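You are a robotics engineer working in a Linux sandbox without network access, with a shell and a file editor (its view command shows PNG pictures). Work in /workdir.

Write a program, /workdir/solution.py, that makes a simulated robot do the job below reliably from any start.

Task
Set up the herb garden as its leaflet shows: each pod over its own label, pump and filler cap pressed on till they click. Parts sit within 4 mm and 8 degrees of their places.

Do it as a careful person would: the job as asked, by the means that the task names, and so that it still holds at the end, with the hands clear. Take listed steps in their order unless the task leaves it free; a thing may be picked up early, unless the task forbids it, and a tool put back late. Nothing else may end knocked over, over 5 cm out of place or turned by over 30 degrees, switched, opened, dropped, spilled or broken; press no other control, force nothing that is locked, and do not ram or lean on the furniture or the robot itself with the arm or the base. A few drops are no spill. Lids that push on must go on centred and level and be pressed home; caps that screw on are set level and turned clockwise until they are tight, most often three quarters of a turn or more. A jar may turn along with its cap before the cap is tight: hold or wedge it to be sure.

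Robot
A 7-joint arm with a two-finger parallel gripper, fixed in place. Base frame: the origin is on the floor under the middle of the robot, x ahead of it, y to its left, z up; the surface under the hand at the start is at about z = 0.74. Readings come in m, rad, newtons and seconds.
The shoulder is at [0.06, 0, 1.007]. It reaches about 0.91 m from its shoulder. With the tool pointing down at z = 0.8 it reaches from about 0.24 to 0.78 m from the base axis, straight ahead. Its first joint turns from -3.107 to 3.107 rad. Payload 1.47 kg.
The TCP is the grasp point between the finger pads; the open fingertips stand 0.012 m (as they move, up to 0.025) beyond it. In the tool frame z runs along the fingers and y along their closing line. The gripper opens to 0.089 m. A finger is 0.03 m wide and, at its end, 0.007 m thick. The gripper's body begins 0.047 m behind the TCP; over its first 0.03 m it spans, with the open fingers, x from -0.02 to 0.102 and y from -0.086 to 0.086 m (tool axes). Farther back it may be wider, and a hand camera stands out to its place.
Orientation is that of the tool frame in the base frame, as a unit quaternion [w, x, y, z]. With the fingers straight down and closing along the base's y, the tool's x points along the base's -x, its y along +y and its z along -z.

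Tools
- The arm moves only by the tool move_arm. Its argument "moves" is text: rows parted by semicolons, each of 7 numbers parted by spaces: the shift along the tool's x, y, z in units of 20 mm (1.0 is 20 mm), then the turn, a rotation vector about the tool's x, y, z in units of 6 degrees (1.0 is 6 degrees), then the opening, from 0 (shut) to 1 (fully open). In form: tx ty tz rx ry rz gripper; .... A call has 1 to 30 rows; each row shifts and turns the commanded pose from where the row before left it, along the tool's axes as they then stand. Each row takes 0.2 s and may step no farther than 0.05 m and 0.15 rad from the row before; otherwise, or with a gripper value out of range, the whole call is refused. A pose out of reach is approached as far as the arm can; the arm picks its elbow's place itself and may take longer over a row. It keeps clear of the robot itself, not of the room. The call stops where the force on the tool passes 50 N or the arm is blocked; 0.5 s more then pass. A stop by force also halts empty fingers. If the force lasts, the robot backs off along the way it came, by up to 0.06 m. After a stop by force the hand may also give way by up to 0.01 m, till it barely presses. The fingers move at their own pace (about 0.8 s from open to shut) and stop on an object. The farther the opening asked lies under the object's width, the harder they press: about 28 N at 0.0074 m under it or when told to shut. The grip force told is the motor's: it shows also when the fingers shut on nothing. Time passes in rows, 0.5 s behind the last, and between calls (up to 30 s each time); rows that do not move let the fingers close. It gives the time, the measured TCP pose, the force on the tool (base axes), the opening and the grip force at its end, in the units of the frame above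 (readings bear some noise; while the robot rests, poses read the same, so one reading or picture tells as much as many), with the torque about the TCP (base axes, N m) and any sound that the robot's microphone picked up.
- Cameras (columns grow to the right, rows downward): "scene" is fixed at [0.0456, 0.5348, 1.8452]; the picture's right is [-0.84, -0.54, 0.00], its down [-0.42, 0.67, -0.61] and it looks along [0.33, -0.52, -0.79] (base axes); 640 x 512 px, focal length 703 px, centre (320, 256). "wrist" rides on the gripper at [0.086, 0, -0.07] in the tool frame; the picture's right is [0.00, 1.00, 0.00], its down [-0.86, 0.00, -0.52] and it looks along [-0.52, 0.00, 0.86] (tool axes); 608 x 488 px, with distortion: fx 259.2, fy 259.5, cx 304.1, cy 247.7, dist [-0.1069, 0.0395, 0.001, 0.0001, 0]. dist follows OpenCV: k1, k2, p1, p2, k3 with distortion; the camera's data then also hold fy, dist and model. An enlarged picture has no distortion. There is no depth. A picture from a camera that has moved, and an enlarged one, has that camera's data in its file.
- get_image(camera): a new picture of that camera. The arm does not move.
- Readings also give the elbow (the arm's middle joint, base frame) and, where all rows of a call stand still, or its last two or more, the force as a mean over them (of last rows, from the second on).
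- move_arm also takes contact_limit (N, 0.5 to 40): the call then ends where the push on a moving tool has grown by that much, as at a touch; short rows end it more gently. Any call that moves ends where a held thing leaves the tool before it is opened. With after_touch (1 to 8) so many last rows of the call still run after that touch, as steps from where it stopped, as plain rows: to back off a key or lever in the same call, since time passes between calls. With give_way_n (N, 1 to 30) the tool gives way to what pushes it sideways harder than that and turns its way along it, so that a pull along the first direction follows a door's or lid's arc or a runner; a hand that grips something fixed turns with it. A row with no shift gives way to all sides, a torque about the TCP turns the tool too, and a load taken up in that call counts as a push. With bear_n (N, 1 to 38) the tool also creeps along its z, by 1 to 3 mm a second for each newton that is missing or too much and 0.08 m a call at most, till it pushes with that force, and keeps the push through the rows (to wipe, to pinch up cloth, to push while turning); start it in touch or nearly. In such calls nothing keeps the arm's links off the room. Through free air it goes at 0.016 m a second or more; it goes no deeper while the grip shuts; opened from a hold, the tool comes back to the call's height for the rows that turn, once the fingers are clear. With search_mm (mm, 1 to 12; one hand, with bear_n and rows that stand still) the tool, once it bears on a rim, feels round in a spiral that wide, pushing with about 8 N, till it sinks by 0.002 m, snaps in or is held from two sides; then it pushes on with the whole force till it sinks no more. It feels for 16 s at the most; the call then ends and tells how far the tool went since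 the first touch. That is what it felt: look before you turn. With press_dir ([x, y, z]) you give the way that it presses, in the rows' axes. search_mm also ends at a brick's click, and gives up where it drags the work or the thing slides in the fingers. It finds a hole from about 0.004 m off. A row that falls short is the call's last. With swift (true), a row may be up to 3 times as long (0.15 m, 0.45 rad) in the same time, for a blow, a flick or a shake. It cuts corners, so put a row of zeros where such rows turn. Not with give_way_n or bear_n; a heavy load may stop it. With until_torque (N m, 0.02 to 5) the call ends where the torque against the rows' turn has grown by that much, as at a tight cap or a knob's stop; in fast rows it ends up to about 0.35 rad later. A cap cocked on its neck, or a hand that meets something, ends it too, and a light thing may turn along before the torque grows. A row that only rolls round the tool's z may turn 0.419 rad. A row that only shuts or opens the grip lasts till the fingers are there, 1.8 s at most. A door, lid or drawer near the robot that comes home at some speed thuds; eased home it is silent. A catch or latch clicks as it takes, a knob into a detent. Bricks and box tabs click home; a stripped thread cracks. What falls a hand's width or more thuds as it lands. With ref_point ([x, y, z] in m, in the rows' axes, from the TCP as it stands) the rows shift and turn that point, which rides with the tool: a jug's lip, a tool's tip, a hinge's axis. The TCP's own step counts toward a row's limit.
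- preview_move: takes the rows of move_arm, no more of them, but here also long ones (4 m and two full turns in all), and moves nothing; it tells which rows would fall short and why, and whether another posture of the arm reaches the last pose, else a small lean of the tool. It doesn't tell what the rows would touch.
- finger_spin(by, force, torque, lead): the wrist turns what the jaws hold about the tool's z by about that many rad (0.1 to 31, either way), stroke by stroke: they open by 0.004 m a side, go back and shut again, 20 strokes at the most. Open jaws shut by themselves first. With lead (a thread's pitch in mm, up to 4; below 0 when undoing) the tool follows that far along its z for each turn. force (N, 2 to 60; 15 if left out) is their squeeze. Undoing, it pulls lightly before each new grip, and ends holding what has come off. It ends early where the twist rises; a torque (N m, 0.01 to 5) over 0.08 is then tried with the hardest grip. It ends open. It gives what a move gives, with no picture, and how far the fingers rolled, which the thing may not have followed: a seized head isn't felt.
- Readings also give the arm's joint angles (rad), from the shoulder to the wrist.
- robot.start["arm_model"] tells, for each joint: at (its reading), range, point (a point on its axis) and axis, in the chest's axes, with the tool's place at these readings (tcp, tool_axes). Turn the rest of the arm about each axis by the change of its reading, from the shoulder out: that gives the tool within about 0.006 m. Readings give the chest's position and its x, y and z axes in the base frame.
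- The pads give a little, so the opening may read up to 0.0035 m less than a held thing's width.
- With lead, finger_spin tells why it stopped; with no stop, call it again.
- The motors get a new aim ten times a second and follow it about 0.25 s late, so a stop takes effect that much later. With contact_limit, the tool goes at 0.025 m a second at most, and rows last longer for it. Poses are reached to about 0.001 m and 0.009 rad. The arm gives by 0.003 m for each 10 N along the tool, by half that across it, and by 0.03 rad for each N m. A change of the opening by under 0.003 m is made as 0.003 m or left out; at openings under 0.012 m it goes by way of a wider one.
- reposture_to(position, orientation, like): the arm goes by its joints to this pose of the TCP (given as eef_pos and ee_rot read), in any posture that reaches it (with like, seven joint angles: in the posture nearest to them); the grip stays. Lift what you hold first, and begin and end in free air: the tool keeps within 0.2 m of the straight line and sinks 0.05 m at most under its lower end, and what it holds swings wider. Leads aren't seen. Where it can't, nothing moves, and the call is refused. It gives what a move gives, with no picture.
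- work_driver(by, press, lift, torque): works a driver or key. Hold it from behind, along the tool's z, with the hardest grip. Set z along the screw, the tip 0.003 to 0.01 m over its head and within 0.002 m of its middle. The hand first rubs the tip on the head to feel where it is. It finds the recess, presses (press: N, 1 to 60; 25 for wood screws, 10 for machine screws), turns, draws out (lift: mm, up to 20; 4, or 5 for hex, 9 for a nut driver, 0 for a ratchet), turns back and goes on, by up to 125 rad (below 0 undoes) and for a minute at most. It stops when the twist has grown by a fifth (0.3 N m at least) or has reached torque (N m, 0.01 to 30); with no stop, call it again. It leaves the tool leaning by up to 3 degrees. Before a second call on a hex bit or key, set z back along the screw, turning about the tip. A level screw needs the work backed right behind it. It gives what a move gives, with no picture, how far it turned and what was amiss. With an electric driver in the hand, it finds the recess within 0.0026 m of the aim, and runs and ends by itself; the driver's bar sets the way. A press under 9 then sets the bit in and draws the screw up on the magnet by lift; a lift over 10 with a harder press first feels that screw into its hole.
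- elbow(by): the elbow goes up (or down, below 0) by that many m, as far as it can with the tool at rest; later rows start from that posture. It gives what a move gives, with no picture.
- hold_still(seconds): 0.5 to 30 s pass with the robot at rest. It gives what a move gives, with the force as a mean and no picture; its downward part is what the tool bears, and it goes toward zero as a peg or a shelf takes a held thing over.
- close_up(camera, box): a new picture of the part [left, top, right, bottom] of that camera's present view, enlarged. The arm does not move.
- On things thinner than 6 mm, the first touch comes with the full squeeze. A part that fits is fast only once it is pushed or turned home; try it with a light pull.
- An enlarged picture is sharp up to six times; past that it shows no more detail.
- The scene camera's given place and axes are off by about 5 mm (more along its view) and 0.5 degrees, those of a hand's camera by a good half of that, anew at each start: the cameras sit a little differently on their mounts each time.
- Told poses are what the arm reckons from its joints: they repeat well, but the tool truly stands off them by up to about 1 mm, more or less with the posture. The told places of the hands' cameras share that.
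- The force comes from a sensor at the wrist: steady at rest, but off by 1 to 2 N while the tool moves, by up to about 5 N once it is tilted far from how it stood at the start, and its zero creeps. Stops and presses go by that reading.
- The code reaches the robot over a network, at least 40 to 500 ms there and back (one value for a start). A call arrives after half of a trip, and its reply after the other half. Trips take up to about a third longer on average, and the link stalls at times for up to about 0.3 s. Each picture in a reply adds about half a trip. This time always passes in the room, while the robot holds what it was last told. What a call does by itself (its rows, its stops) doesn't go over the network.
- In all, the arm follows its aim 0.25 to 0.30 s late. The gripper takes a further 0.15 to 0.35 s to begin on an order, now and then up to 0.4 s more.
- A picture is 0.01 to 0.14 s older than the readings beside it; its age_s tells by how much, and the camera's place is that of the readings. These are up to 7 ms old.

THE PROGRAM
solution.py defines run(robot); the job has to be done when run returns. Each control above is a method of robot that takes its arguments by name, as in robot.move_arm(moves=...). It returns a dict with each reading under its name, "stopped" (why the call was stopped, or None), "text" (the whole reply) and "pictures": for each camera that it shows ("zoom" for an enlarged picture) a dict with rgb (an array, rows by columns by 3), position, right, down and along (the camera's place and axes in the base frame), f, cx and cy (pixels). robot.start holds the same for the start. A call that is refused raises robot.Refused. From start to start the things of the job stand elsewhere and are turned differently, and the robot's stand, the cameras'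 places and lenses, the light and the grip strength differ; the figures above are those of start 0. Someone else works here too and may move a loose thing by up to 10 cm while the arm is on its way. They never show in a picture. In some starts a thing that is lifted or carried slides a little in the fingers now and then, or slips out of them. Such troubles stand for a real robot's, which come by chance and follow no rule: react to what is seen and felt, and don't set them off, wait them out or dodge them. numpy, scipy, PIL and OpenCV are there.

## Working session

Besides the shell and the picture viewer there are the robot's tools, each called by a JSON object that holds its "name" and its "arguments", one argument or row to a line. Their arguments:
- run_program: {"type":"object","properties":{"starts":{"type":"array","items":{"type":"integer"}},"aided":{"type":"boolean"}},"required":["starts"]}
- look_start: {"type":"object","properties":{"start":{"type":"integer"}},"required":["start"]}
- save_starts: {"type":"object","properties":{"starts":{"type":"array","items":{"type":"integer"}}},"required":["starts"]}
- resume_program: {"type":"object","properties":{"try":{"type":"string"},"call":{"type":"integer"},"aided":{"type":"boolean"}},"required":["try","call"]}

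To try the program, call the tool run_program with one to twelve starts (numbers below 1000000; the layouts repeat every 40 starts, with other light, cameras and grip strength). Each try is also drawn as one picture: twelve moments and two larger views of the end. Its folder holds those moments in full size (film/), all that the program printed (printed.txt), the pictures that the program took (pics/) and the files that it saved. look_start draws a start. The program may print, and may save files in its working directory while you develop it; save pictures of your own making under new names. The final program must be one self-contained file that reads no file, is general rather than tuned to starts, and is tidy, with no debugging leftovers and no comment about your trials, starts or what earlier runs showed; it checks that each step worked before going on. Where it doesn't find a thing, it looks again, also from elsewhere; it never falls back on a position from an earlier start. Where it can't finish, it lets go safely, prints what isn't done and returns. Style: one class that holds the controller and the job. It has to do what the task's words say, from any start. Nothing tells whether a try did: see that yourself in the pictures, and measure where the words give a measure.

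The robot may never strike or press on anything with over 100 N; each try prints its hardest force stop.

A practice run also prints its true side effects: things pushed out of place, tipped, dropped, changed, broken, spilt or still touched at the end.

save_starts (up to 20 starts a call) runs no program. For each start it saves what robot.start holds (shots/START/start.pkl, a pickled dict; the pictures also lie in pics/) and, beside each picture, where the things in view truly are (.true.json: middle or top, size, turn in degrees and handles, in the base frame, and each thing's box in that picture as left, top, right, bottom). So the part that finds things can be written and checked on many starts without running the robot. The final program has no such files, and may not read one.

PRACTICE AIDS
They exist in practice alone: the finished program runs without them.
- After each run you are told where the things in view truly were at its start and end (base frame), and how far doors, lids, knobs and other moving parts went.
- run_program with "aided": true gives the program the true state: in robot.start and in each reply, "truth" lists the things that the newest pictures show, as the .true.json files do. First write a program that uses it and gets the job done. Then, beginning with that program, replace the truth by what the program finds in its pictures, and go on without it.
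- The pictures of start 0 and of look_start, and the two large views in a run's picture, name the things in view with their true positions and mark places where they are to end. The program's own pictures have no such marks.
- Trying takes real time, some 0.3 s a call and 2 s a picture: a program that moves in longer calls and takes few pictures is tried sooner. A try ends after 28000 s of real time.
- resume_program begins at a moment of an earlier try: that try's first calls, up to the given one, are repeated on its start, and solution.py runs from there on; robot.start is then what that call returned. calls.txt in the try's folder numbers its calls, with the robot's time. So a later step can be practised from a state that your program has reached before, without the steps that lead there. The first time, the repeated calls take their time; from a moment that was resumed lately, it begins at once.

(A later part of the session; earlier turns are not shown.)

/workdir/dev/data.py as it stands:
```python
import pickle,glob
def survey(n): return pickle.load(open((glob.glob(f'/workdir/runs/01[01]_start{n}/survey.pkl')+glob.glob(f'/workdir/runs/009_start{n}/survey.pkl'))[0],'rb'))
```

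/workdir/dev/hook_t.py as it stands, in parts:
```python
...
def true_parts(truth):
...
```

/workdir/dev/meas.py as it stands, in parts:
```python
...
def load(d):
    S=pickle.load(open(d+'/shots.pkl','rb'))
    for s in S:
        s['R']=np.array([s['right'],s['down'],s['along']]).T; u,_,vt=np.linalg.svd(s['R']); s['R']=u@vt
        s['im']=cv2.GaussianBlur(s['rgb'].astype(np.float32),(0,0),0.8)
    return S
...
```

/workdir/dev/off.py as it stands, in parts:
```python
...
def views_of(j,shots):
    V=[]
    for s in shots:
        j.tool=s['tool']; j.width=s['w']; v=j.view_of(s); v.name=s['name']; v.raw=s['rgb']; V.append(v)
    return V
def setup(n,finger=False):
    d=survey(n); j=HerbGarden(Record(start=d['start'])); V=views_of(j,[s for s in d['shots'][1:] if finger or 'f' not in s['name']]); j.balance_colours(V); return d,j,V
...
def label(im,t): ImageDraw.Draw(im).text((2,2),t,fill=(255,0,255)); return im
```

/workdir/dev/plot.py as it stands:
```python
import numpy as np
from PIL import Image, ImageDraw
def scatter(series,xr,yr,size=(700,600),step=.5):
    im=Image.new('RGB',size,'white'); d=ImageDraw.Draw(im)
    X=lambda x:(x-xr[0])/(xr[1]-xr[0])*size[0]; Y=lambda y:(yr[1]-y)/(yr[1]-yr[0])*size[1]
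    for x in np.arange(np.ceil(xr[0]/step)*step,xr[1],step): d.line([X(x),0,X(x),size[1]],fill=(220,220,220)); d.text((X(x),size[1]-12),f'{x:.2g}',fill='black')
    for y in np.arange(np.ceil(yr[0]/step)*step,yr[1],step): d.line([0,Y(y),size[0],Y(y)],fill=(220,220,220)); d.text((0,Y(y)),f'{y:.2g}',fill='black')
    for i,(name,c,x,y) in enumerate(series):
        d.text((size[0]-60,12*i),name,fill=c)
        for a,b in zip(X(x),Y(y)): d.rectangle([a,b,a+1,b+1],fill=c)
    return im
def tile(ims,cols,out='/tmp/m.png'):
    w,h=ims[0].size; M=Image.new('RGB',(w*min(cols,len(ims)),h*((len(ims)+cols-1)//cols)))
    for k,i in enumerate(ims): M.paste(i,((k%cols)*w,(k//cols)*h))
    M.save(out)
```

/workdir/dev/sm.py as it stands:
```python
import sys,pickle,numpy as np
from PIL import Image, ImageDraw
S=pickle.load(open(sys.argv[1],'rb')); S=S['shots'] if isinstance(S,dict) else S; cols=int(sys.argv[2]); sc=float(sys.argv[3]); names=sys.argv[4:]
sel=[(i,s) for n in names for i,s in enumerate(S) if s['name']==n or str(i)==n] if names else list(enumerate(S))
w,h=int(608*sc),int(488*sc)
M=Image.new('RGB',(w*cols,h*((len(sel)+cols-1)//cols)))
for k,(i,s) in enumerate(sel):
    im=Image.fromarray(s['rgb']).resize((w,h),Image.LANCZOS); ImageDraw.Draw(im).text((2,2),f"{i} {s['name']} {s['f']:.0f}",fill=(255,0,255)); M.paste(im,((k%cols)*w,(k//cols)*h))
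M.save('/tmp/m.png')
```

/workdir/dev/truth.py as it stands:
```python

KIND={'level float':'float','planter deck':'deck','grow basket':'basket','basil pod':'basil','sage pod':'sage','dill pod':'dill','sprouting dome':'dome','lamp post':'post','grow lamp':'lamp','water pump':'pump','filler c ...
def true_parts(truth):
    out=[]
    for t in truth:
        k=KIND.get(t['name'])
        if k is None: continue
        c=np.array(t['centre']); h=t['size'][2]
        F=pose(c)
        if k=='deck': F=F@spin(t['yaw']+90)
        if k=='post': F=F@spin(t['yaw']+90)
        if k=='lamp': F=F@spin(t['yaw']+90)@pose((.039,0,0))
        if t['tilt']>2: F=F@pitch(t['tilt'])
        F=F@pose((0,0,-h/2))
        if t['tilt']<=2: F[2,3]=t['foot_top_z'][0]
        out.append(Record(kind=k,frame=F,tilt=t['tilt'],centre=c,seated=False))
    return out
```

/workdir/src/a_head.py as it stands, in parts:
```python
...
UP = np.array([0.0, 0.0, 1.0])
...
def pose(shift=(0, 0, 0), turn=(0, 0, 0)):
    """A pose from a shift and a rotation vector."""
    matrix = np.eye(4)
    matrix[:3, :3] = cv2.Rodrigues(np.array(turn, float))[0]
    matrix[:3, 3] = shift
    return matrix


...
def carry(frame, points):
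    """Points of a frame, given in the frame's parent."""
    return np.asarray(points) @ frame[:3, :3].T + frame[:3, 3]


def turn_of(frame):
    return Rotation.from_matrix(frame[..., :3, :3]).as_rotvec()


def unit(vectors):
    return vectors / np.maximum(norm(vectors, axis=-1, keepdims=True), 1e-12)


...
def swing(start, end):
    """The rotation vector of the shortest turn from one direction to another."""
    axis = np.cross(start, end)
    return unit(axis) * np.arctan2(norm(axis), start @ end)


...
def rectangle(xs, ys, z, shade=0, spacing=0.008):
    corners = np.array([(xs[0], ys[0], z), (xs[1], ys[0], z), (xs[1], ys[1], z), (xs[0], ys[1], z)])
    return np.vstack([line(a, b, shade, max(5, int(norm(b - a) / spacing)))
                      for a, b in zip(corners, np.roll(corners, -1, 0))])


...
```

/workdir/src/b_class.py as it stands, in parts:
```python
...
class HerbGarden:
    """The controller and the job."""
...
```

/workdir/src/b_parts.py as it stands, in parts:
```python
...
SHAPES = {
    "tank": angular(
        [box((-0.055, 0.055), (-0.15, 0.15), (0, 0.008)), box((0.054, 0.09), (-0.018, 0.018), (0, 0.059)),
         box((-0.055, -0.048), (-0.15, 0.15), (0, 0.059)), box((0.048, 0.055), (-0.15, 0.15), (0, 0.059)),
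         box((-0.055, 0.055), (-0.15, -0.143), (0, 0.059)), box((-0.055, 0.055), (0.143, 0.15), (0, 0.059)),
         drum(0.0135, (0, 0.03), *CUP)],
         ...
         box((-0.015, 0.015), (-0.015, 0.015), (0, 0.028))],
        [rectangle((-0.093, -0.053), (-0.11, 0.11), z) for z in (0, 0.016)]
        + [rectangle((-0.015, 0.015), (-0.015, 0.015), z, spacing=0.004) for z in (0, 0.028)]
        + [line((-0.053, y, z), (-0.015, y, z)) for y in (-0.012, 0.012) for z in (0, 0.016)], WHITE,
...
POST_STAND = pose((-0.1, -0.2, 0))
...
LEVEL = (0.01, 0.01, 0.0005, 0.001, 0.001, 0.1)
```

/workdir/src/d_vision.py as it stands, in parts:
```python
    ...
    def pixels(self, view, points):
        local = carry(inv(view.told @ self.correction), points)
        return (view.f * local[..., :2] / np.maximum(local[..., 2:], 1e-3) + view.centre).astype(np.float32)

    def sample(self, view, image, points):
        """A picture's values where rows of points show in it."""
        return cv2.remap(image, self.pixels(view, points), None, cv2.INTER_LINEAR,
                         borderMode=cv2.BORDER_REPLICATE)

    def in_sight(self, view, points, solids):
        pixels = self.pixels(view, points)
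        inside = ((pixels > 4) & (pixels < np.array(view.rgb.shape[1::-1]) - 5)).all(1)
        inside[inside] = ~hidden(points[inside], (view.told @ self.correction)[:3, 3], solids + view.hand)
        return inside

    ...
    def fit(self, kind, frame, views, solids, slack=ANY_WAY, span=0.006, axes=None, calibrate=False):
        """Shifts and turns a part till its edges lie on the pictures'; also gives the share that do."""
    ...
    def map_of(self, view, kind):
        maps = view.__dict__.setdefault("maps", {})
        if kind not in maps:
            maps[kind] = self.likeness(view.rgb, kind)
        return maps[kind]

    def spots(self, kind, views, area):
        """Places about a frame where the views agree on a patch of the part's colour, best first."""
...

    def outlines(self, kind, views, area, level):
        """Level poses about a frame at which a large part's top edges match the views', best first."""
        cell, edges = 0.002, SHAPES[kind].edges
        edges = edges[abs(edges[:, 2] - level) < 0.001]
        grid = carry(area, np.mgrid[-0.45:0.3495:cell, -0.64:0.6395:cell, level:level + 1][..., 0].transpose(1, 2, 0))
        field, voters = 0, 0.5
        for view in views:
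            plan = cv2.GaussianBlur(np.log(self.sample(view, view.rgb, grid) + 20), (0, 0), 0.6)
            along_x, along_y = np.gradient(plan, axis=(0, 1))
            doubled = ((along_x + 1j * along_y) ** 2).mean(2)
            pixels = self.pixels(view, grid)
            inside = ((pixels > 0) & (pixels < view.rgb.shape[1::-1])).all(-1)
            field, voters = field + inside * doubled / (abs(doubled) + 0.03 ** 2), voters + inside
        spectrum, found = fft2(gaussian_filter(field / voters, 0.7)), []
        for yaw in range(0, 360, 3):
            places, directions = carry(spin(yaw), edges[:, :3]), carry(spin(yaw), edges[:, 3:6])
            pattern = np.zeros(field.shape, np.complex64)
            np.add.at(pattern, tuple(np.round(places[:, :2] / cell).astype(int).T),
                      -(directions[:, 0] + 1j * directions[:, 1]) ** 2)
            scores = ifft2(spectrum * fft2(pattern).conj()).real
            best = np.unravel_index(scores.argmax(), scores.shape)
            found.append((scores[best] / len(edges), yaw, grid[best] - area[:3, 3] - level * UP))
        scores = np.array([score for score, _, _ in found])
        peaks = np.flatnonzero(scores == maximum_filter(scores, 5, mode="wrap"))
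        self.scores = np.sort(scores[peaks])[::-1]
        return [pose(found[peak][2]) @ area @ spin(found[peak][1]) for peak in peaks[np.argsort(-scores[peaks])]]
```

View /tmp/m.png

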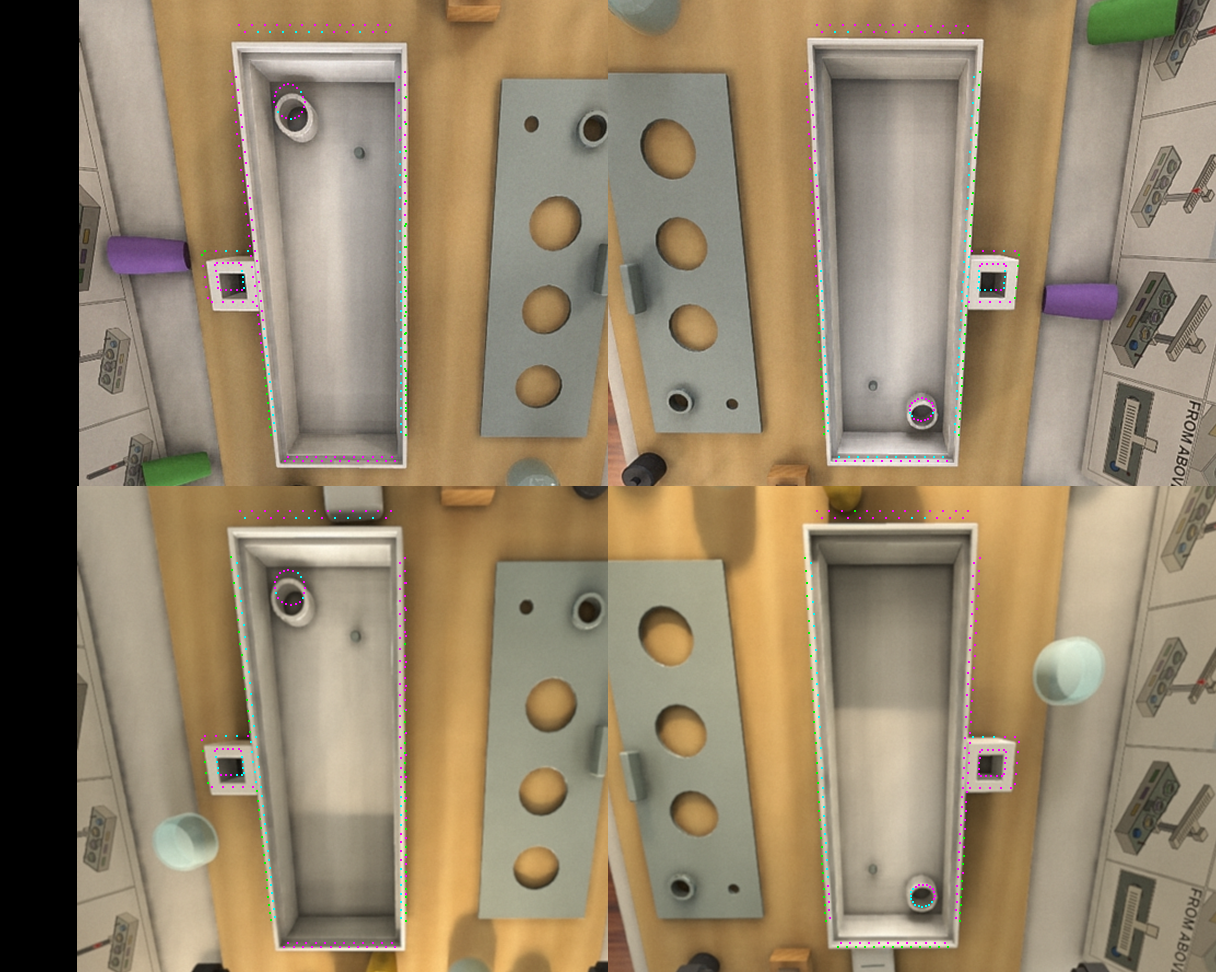

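```bash
cd /workdir
python3 - <<'E'
import re
p='/workdir/src/d_vision.py'; s=open(p).read()
s=s.replace("        self.scores = np.sort(scores[peaks])[::-1]\n","")
s=s.replace('''    def outlines(self, kind, views, area, level):
        """Level poses about a frame at which a large part's top edges match the views', best first."""
        cell, edges = 0.002, SHAPES[kind].edges
''','''    def outlines(self, kind, views, area):
        """Level poses about a frame at which a large part's top edges match the views', best first."""
        cell, edges = 0.002, SHAPES[kind].edges
        level = edges[0, 2]
''')
s+='''
    def calibrate(self, tank, views):
        """Finds how the camera sits on the hand from views of the tank, the first two from opposite sides."""
        first, second = (self.outlines("tank", [view], tank)[0] for view in views[:2])
        tank = pose((second - first)[:3, 3] / 2) @ first
        rays = unit(carry(inv(views[0].told), [carry(frame, 0.06 * UP) for frame in (first, tank)]))
        self.correction = self.correction @ pose(turn=swing(*rays))
        for used, span in ((views[:2], 0.004), (views, 0.004), (views, 0.002)):
            tank, support = self.fit("tank", tank, used, [], LEVEL, span, calibrate=True)
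        return tank, support
'''
open(p,'w').write(s)
p='/workdir/src/b_parts.py'; s=open(p).read()
s=s.replace("for z in (0, 0.016)]\n        + [rectangle((-0.015","for z in (0.016, 0)]\n        + [rectangle((-0.015")
open(p,'w').write(s)
E
cat >> dev/off.py <<'E'
def calibrated(n):
    d,j,V=setup(n); T=d['tank']
    F,q=j.calibrate(T,[V[i] for i in (1,4,0,2,3,5)]); j.bench=F
    j.parts=[Record(kind='tank',frame=F),Record(kind='post',frame=F@POST_STAND)]
    return d,j,V,q
E
cat > /tmp/t6.py <<'E'
exec(open('/workdir/dev/off.py').read())
for n in eval(sys.argv[1]):
    d,j,V,q=calibrated(n); T=d['tank']; e=inv(T)@j.bench; TP=true_parts(d['truth'])
    o=[]
    for kind in 'dome cap float basil sage dill basket pump'.split():
        sp=j.spots(kind,V,j.bench)
        for p in TP:
            if p.kind==kind:
                dd=norm((sp-p.centre)[:,:2],axis=1); k=np.flatnonzero(dd<.025)
                o.append(f"{kind[:3]}{'*' if p.tilt>2 else ''}"+(f"{k[0]}({dd[k[0]]*1e3:.0f})" if len(k) else 'NONE'))
    print(n,(e[:3,3]*1e3).round(1),round(q,2),(j.correction[:3,3]*1e3).round(1),np.degrees(turn_of(j.correction)).round(1),' '.join(o),flush=True)
E
python3 /tmp/t6.py 'range(20)'
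```

```text
0 [ 0.4  1.1 -0.3] 0.93 [-0.4 -0.3 -6.2] [0.4 0.2 0.4] dom0(1) dom*1(5) dom*2(10) cap0(7) flo0(0) bas0(2) sag0(8) dil3(3) bas0(4) bas15(4) bas5(4) pum2(3)
1 [-0.6  0.  -0.4] 0.94 [ 1.   1.1 -0.7] [0.2 0.3 0.3] dom2(5) dom0(3) dom1(9) cap0(4) flo0(11) bas0(10) sag0(3) dil0(5) bas3(16) bas*1(13) bas16(17) pum0(2)
2 [0.5 0.2 0.2] 0.94 [-2.  -1.9  2.6] [-0.4  0.2  0.1] dom2(5) dom1(3) dom0(3) cap*0(12) flo0(8) bas0(9) sag0(5) dil0(1) bas1(2) bas2(8) bas0(4) pum4(9)
3 [-0.   0.7 -0.1] 0.93 [-1.3  0.9 -1.6] [ 0.2  0.2 -0.1] dom2(4) dom0(5) dom1(3) cap0(4) flo*NONE bas0(0) sag*0(9) dil*0(6) bas0(4) bas1(4) bas3(3) pum5(3)
4 [-0.6  0.5 -0.3] 0.94 [-1.3 -2.   3.1] [ 0.2  0.1 -0.2] dom2(3) dom1(6) dom0(2) cap0(8) flo0(13) bas0(2) sag0(5) dil*0(7) bas2(6) bas1(6) bas0(4) pum0(3)
5 [ 0.   1.1 -0.2] 0.94 [-0.4 -2.9 -3.6] [ 0.4 -0.  -0.2] dom0(1) dom2(10) dom1(2) cap0(7) flo0(5) bas*0(4) sag*0(11) dil0(0) bas0(5) bas1(18) bas*6(14) pum0(2)
6 [-0.3  0.3 -0.2] 0.94 [-1.4 -1.3 -1.4] [-0.1 -0.2 -0.1] dom2(5) dom*1(10) dom0(1) cap0(7) flo0(10) bas0(3) sag0(4) dil3(4) bas1(10) bas2(4) bas0(4) pum0(1)
7 [ 1.  -0.2  0.2] 0.93 [ 1.4 -0.4  0.1] [ 0.1 -0.   0.1] dom1(4) dom0(2) dom2(4) cap0(8) flo4(12) bas*0(15) sag*0(11) dil0(2) bas1(9) bas2(5) bas0(4) pum0(0)
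8 [-0.5  0.6 -0.2] 0.94 [-0.3 -1.6  1.8] [ 0.4  0.6 -0. ] dom1(1) dom2(3) dom0(3) cap0(22) flo0(3) bas0(6) sag0(3) dil0(5) bas2(3) bas1(4) bas0(4) pum5(2)
9 [-0.7  1.3 -0.7] 0.94 [-3.6  0.2 -3.9] [0.4 0.1 0. ] dom1(3) dom0(2) dom2(5) cap*0(12) flo0(2) bas0(2) sag*0(5) dil2(5) bas1(3) bas2(4) bas0(7) pum9(3)
10 [ 0.7 -1.1 -0.3] 0.97 [-0.9  1.4 -4.3] [ 0.1  0.4 -0.1] dom1(2) dom0(2) dom*2(17) capNONE flo1(12) bas0(4) sag0(5) dil0(7) bas2(4) bas1(4) bas0(3) pum6(7)
11 [-1.3  0.  -0.7] 0.97 [-0.2  0.7 -0.3] [ 0.1 -0.3 -0.4] dom1(3) dom0(2) dom*2(22) cap0(2) flo6(6) bas*0(7) sag0(4) dil0(7) bas2(6) bas1(4) bas0(2) pum8(5)
12 [-0.1  0.1  0. ] 0.93 [ 1.5 -1.2  3. ] [-0.1  0.4  0.1] dom2(6) dom1(2) dom0(1) cap*0(14) flo2(7) bas0(3) sag0(6) dil0(4) bas12(5) bas1(8) bas0(1) pum1(3)
13 [ 0.4  0.5 -0.1] 0.95 [-2.4  0.1 -2.1] [0.1 0.2 0.2] dom1(6) dom0(2) dom*2(7) cap0(6) flo*0(24) bas0(3) sag*0(21) dil6(2) bas2(6) bas1(4) bas0(3) pum2(3)
14 [-0.1  0.  -0. ] 0.94 [-0.2  0.2  1.5] [-0.1  0.3  0.3] dom1(3) dom2(1) dom0(1) cap0(5) flo4(7) bas0(1) sag0(3) dil0(4) bas2(8) bas0(3) bas1(2) pum3(1)
15 [-0.  -0.5 -0.4] 0.92 [-0.7  2.4 -1.9] [-0.1 -0.1 -0.1] dom1(2) dom0(3) dom2(3) cap0(4) flo0(9) bas0(4) sag0(5) dil0(6) bas6(10) bas0(8) bas1(4) pum8(1)
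16 [-1.   0.  -0.2] 0.96 [-0.3  1.   0.5] [-0.   0.4  0.2] dom1(3) dom0(1) dom*NONE cap*0(7) flo0(11) bas0(3) sag0(5) dil0(10) bas1(5) bas2(4) bas0(5) pum1(4)
17 [-0.1  0.8  0.2] 0.94 [-2.  -2.2 -1. ] [ 0.3  0.1 -0. ] dom1(11) dom0(1) dom2(19) cap0(9) flo0(7) bas0(5) sag0(2) dil1(2) bas0(5) bas2(5) bas1(3) pum5(3)
18 [-0.1  0.4 -0.1] 0.94 [-1.1  1.9 -5.1] [-0.1  0.1  0. ] dom1(12) dom2(9) dom0(1) cap*0(9) flo0(7) bas0(2) sag0(2) dil0(3) bas2(14) bas0(4) bas1(15) pum0(1)
19 [-0.5  0.3 -0.2] 0.95 [-2.3  0.6  2. ] [ 0.1 -0.5  0.2] dom1(3) dom0(4) dom2(10) cap0(5) flo0(10) bas0(5) sag0(1) dil2(1) bas1(4) bas2(4) bas0(4) pum2(1)
```

```bash
cd /workdir; cat > /tmp/t7.py <<'E'
exec(open('/workdir/dev/off.py').read())
ims=[]
for n,kind,i in eval(sys.argv[1]):
    d,j,V,q=calibrated(n); p=[p for p in true_parts(d['truth']) if p.kind==kind][i]
    print(n,kind,(p.centre-j.bench[:3,3]).round(3),p.tilt)
    row=[]
    for v in V:
        u=j.pixels(v,p.centre[None])[0]
        if (u>0).all() and (u<v.rgb.shape[1::-1]).all():
            b=(u[0]-70,u[1]-70,u[0]+70,u[1]+70)
            row+=[label(Image.fromarray(v.raw).transform((180,180),Image.EXTENT,b,Image.BICUBIC),f'{n} {kind} {v.name}'),Image.fromarray((j.map_of(v,kind)*255).astype(np.uint8)).transform((180,180),Image.EXTENT,b,Image.BICUBIC).convert('RGB')]
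    ims+=(row+[Image.new('RGB',(180,180))]*8)[:8]
tile(ims,8)
E
python3 /tmp/t7.py "[(3,'float',0),(10,'cap',0),(16,'dome',2),(11,'float',0),(13,'dill',0),(12,'basket',0),(8,'cap',0)]"
```

```text
3 float [-0.153 -0.422  0.001] 90
10 cap [-0.161 -0.268  0.008] 0
16 dome [0.141 0.361 0.012] 12
11 float [-0.127 -0.269  0.04 ] 0
13 dill [-0.03   0.18   0.027] 0
12 basket [-0.241  0.33   0.025] 0
8 cap [-0.236 -0.364  0.008] 0
```

View /tmp/m.png

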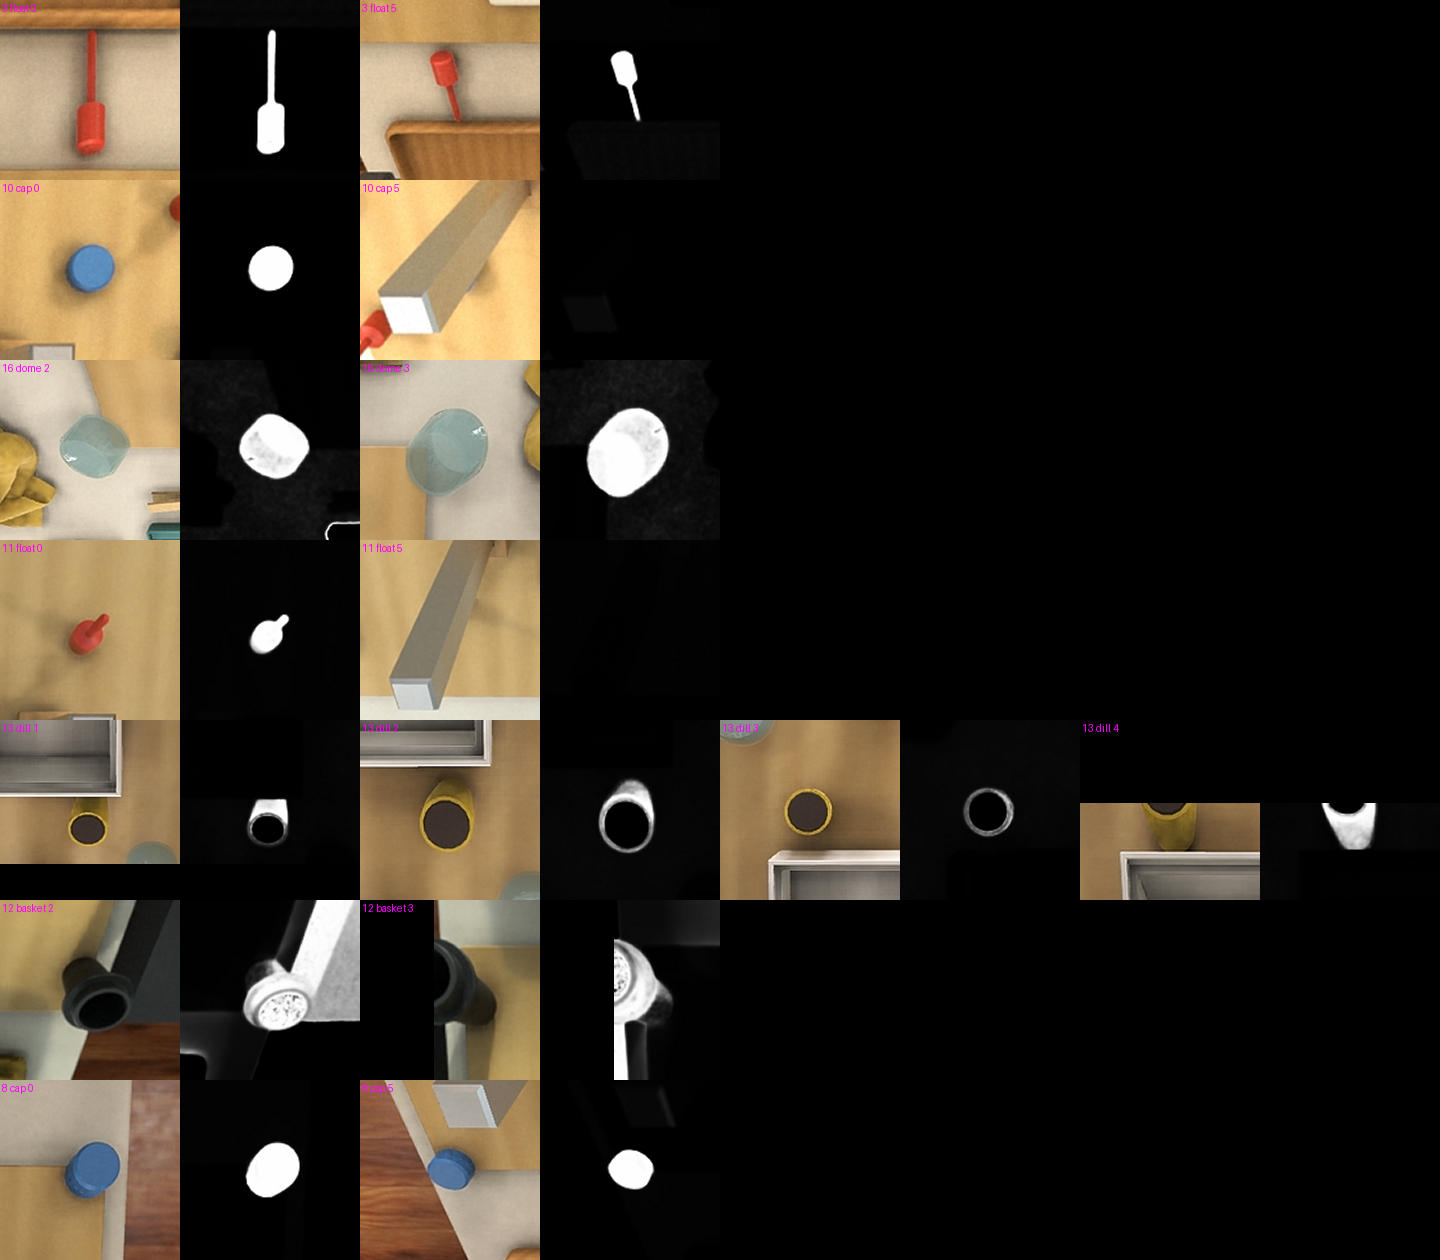

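```bash
cd /workdir; cat > /tmp/t8.py <<'E'
exec(open('/workdir/dev/off.py').read())
d=survey(1)
for s in d['shots'][1:4]:
    T=np.eye(4); T[:3]=np.array([s[k] for k in ("right","down","along","position")]).T
    print(s['name'],s['f'],s['cx'],s['cy'],s['rgb'].shape,(inv(s['tool'])@T)[:3].round(3).tolist())
for n in range(0,20,3):
    d=survey(n); st=d['start']; w=st['pictures']['wrist']; j=HerbGarden(Record(start=st))
    T=np.eye(4); T[:3]=np.array([w[k] for k in ("right","down","along","position")]).T
    print(n,st['eef_pos'],(inv(j.tool)@T)[:3,2:].T.round(3).tolist(),w['f'],w['cx'],w['cy'],w['rgb'].shape,w.get('dist'))
E
python3 /tmp/t8.py; python3 dev/sm.py runs/013_start15/shots.pkl 8 0.31
```

```text
0 416.9 304.2 371.3 (486, 608, 3) [[0.002, -0.857, -0.516, 0.086], [1.0, 0.001, 0.002, 0.0], [-0.001, -0.516, 0.857, -0.07]]
1 416.9 304.2 371.3 (486, 608, 3) [[0.003, -0.856, -0.517, 0.086], [1.0, 0.001, 0.004, -0.0], [-0.003, -0.517, 0.856, -0.07]]
1f 531.4 304.1 145.7 (486, 608, 3) [[0.003, -0.856, -0.517, 0.086], [1.0, 0.001, 0.004, -0.0], [-0.003, -0.517, 0.856, -0.07]]
0 [0.2575, -0.4191, 1.0735] [[-0.518, 0.002, 0.855], [0.086, 0.001, -0.07]] 259.2 304.1 247.7 (488, 608, 3) [-0.1069  0.0395  0.001   0.0001  0.    ]
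3 [0.3934, -0.2729, 1.0472] [[-0.517, 0.001, 0.856], [0.086, -0.0, -0.07]] 259.2 304.1 247.7 (488, 608, 3) [-0.1069  0.0395  0.001   0.0001  0.    ]
6 [0.4561, 0.0779, 1.0051] [[-0.516, 0.0, 0.856], [0.086, 0.0, -0.07]] 259.2 304.1 247.7 (488, 608, 3) [-0.1069  0.0395  0.001   0.0001  0.    ]
9 [0.4244, -0.0936, 1.0647] [[-0.518, -0.001, 0.856], [0.086, -0.0, -0.07]] 259.2 304.1 247.7 (488, 608, 3) [-0.1069  0.0395  0.001   0.0001  0.    ]
12 [0.4521, -0.2839, 1.0412] [[-0.516, -0.0, 0.857], [0.086, -0.0, -0.07]] 259.2 304.1 247.7 (488, 608, 3) [-0.1069  0.0395  0.001   0.0001  0.    ]
15 [0.4295, -0.2184, 1.055] [[-0.517, -0.001, 0.856], [0.087, -0.0, -0.07]] 259.2 304.1 247.7 (488, 608, 3) [-0.1069  0.0395  0.001   0.0001  0.    ]
18 [0.3777, 0.1629, 1.0973] [[-0.517, -0.001, 0.856], [0.086, 0.0, -0.07]] 259.2 304.1 247.7 (488, 608, 3) [-0.1069  0.0395  0.001   0.0001  0.    ]
```

View /tmp/m.png

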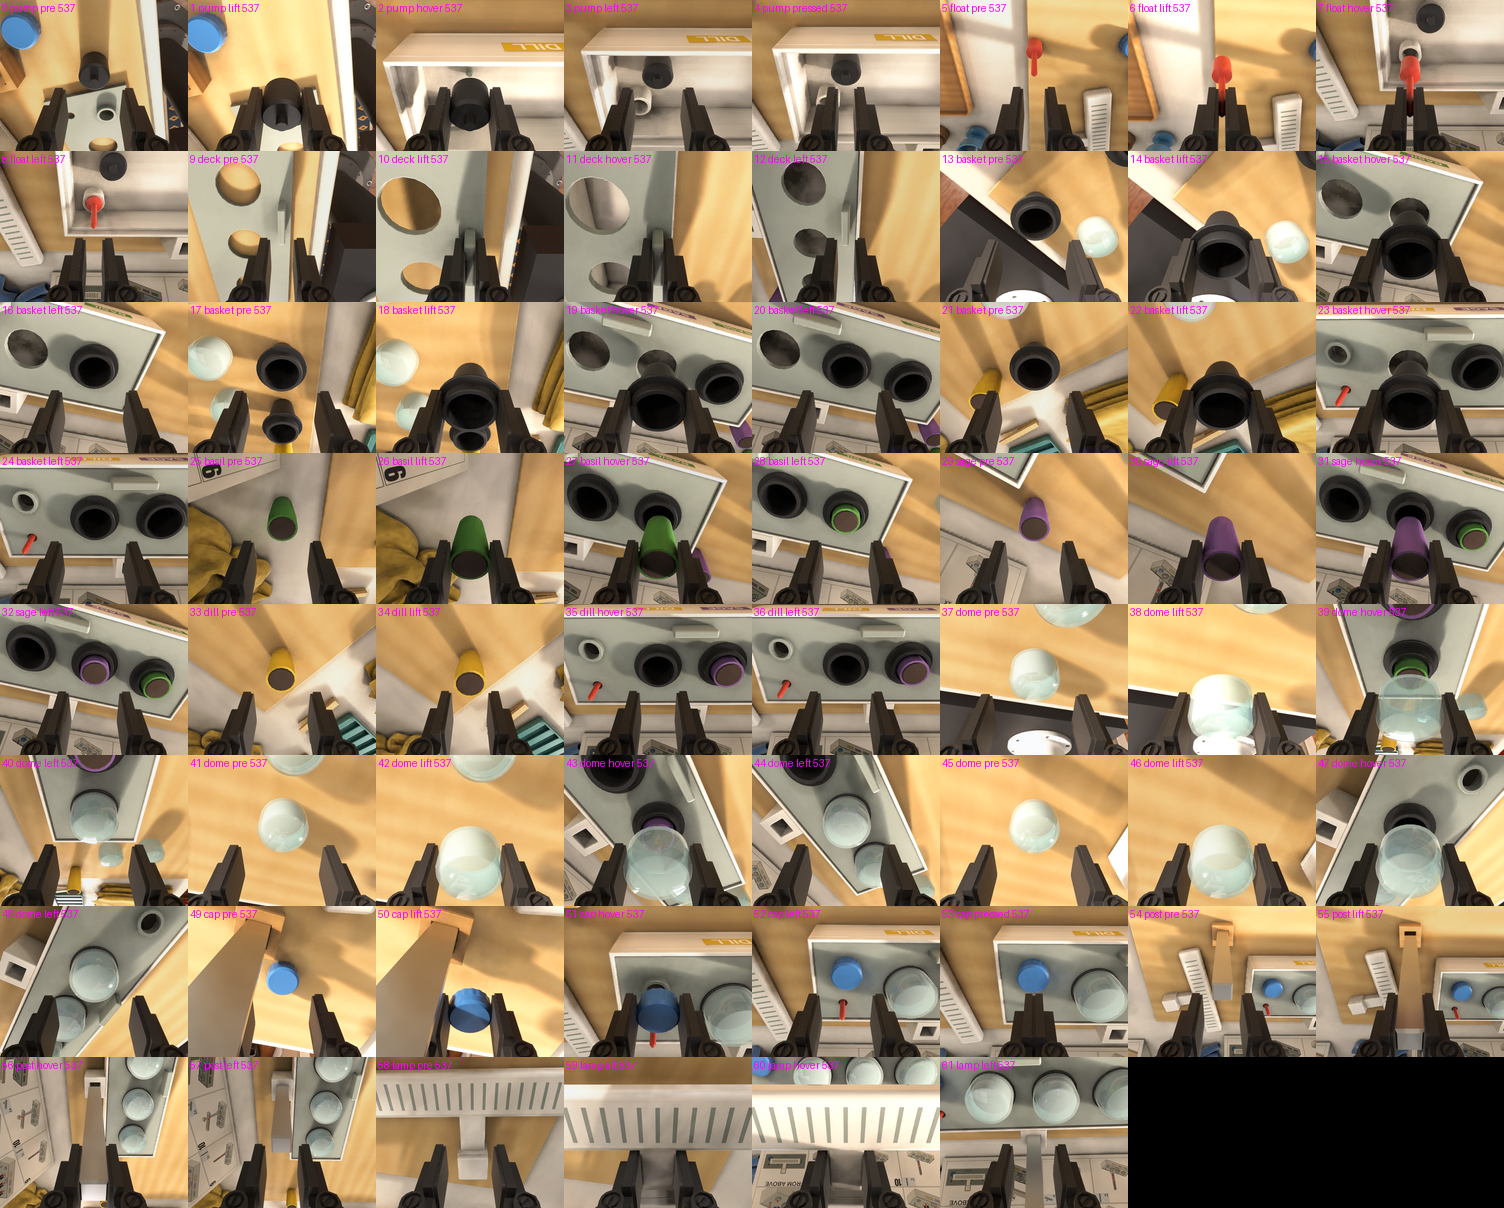

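```bash
cd /workdir; cat > /tmp/t9.py <<'E'
exec(open('/workdir/dev/off.py').read())
import pickle
ims=[]
for n in (15,19,14):
    d,j,V,q=calibrated(n); S=pickle.load(open(f'/workdir/runs/013_start{n}/shots.pkl','rb')); W=views_of(j,S)
    ys,zs=np.meshgrid(np.arange(.16,-.16,-.0003),np.arange(.066,-.004,-.0003)); G=carry(j.bench,np.stack([ys*0-.055,ys,zs],-1))
    sc=[]
    for v in W:
        eye=carry(inv(j.bench),v.told[:3,3]); vis=j.in_sight(v,G[60,::20],[]).mean()
        sc.append(vis*(-.055-eye[0])/norm(eye))
    for i in np.argsort(sc)[::-1][:2]:
        im=Image.fromarray(j.sample(W[i],W[i].raw,G)); dr=ImageDraw.Draw(im)
        for y in np.arange(-.14,.15,.02): dr.text(((.16-y)/.0003,0),f'|{y*1e3:.0f}',fill=(255,0,255))
        for z in np.arange(0,.061,.01): dr.text((0,(.066-z)/.0003-5),f'-{z*1e3:.0f}',fill=(255,0,255))
        ims.append(im)
tile(ims[:4],1)
E
python3 /tmp/t9.py
```

```text
(no output)
```

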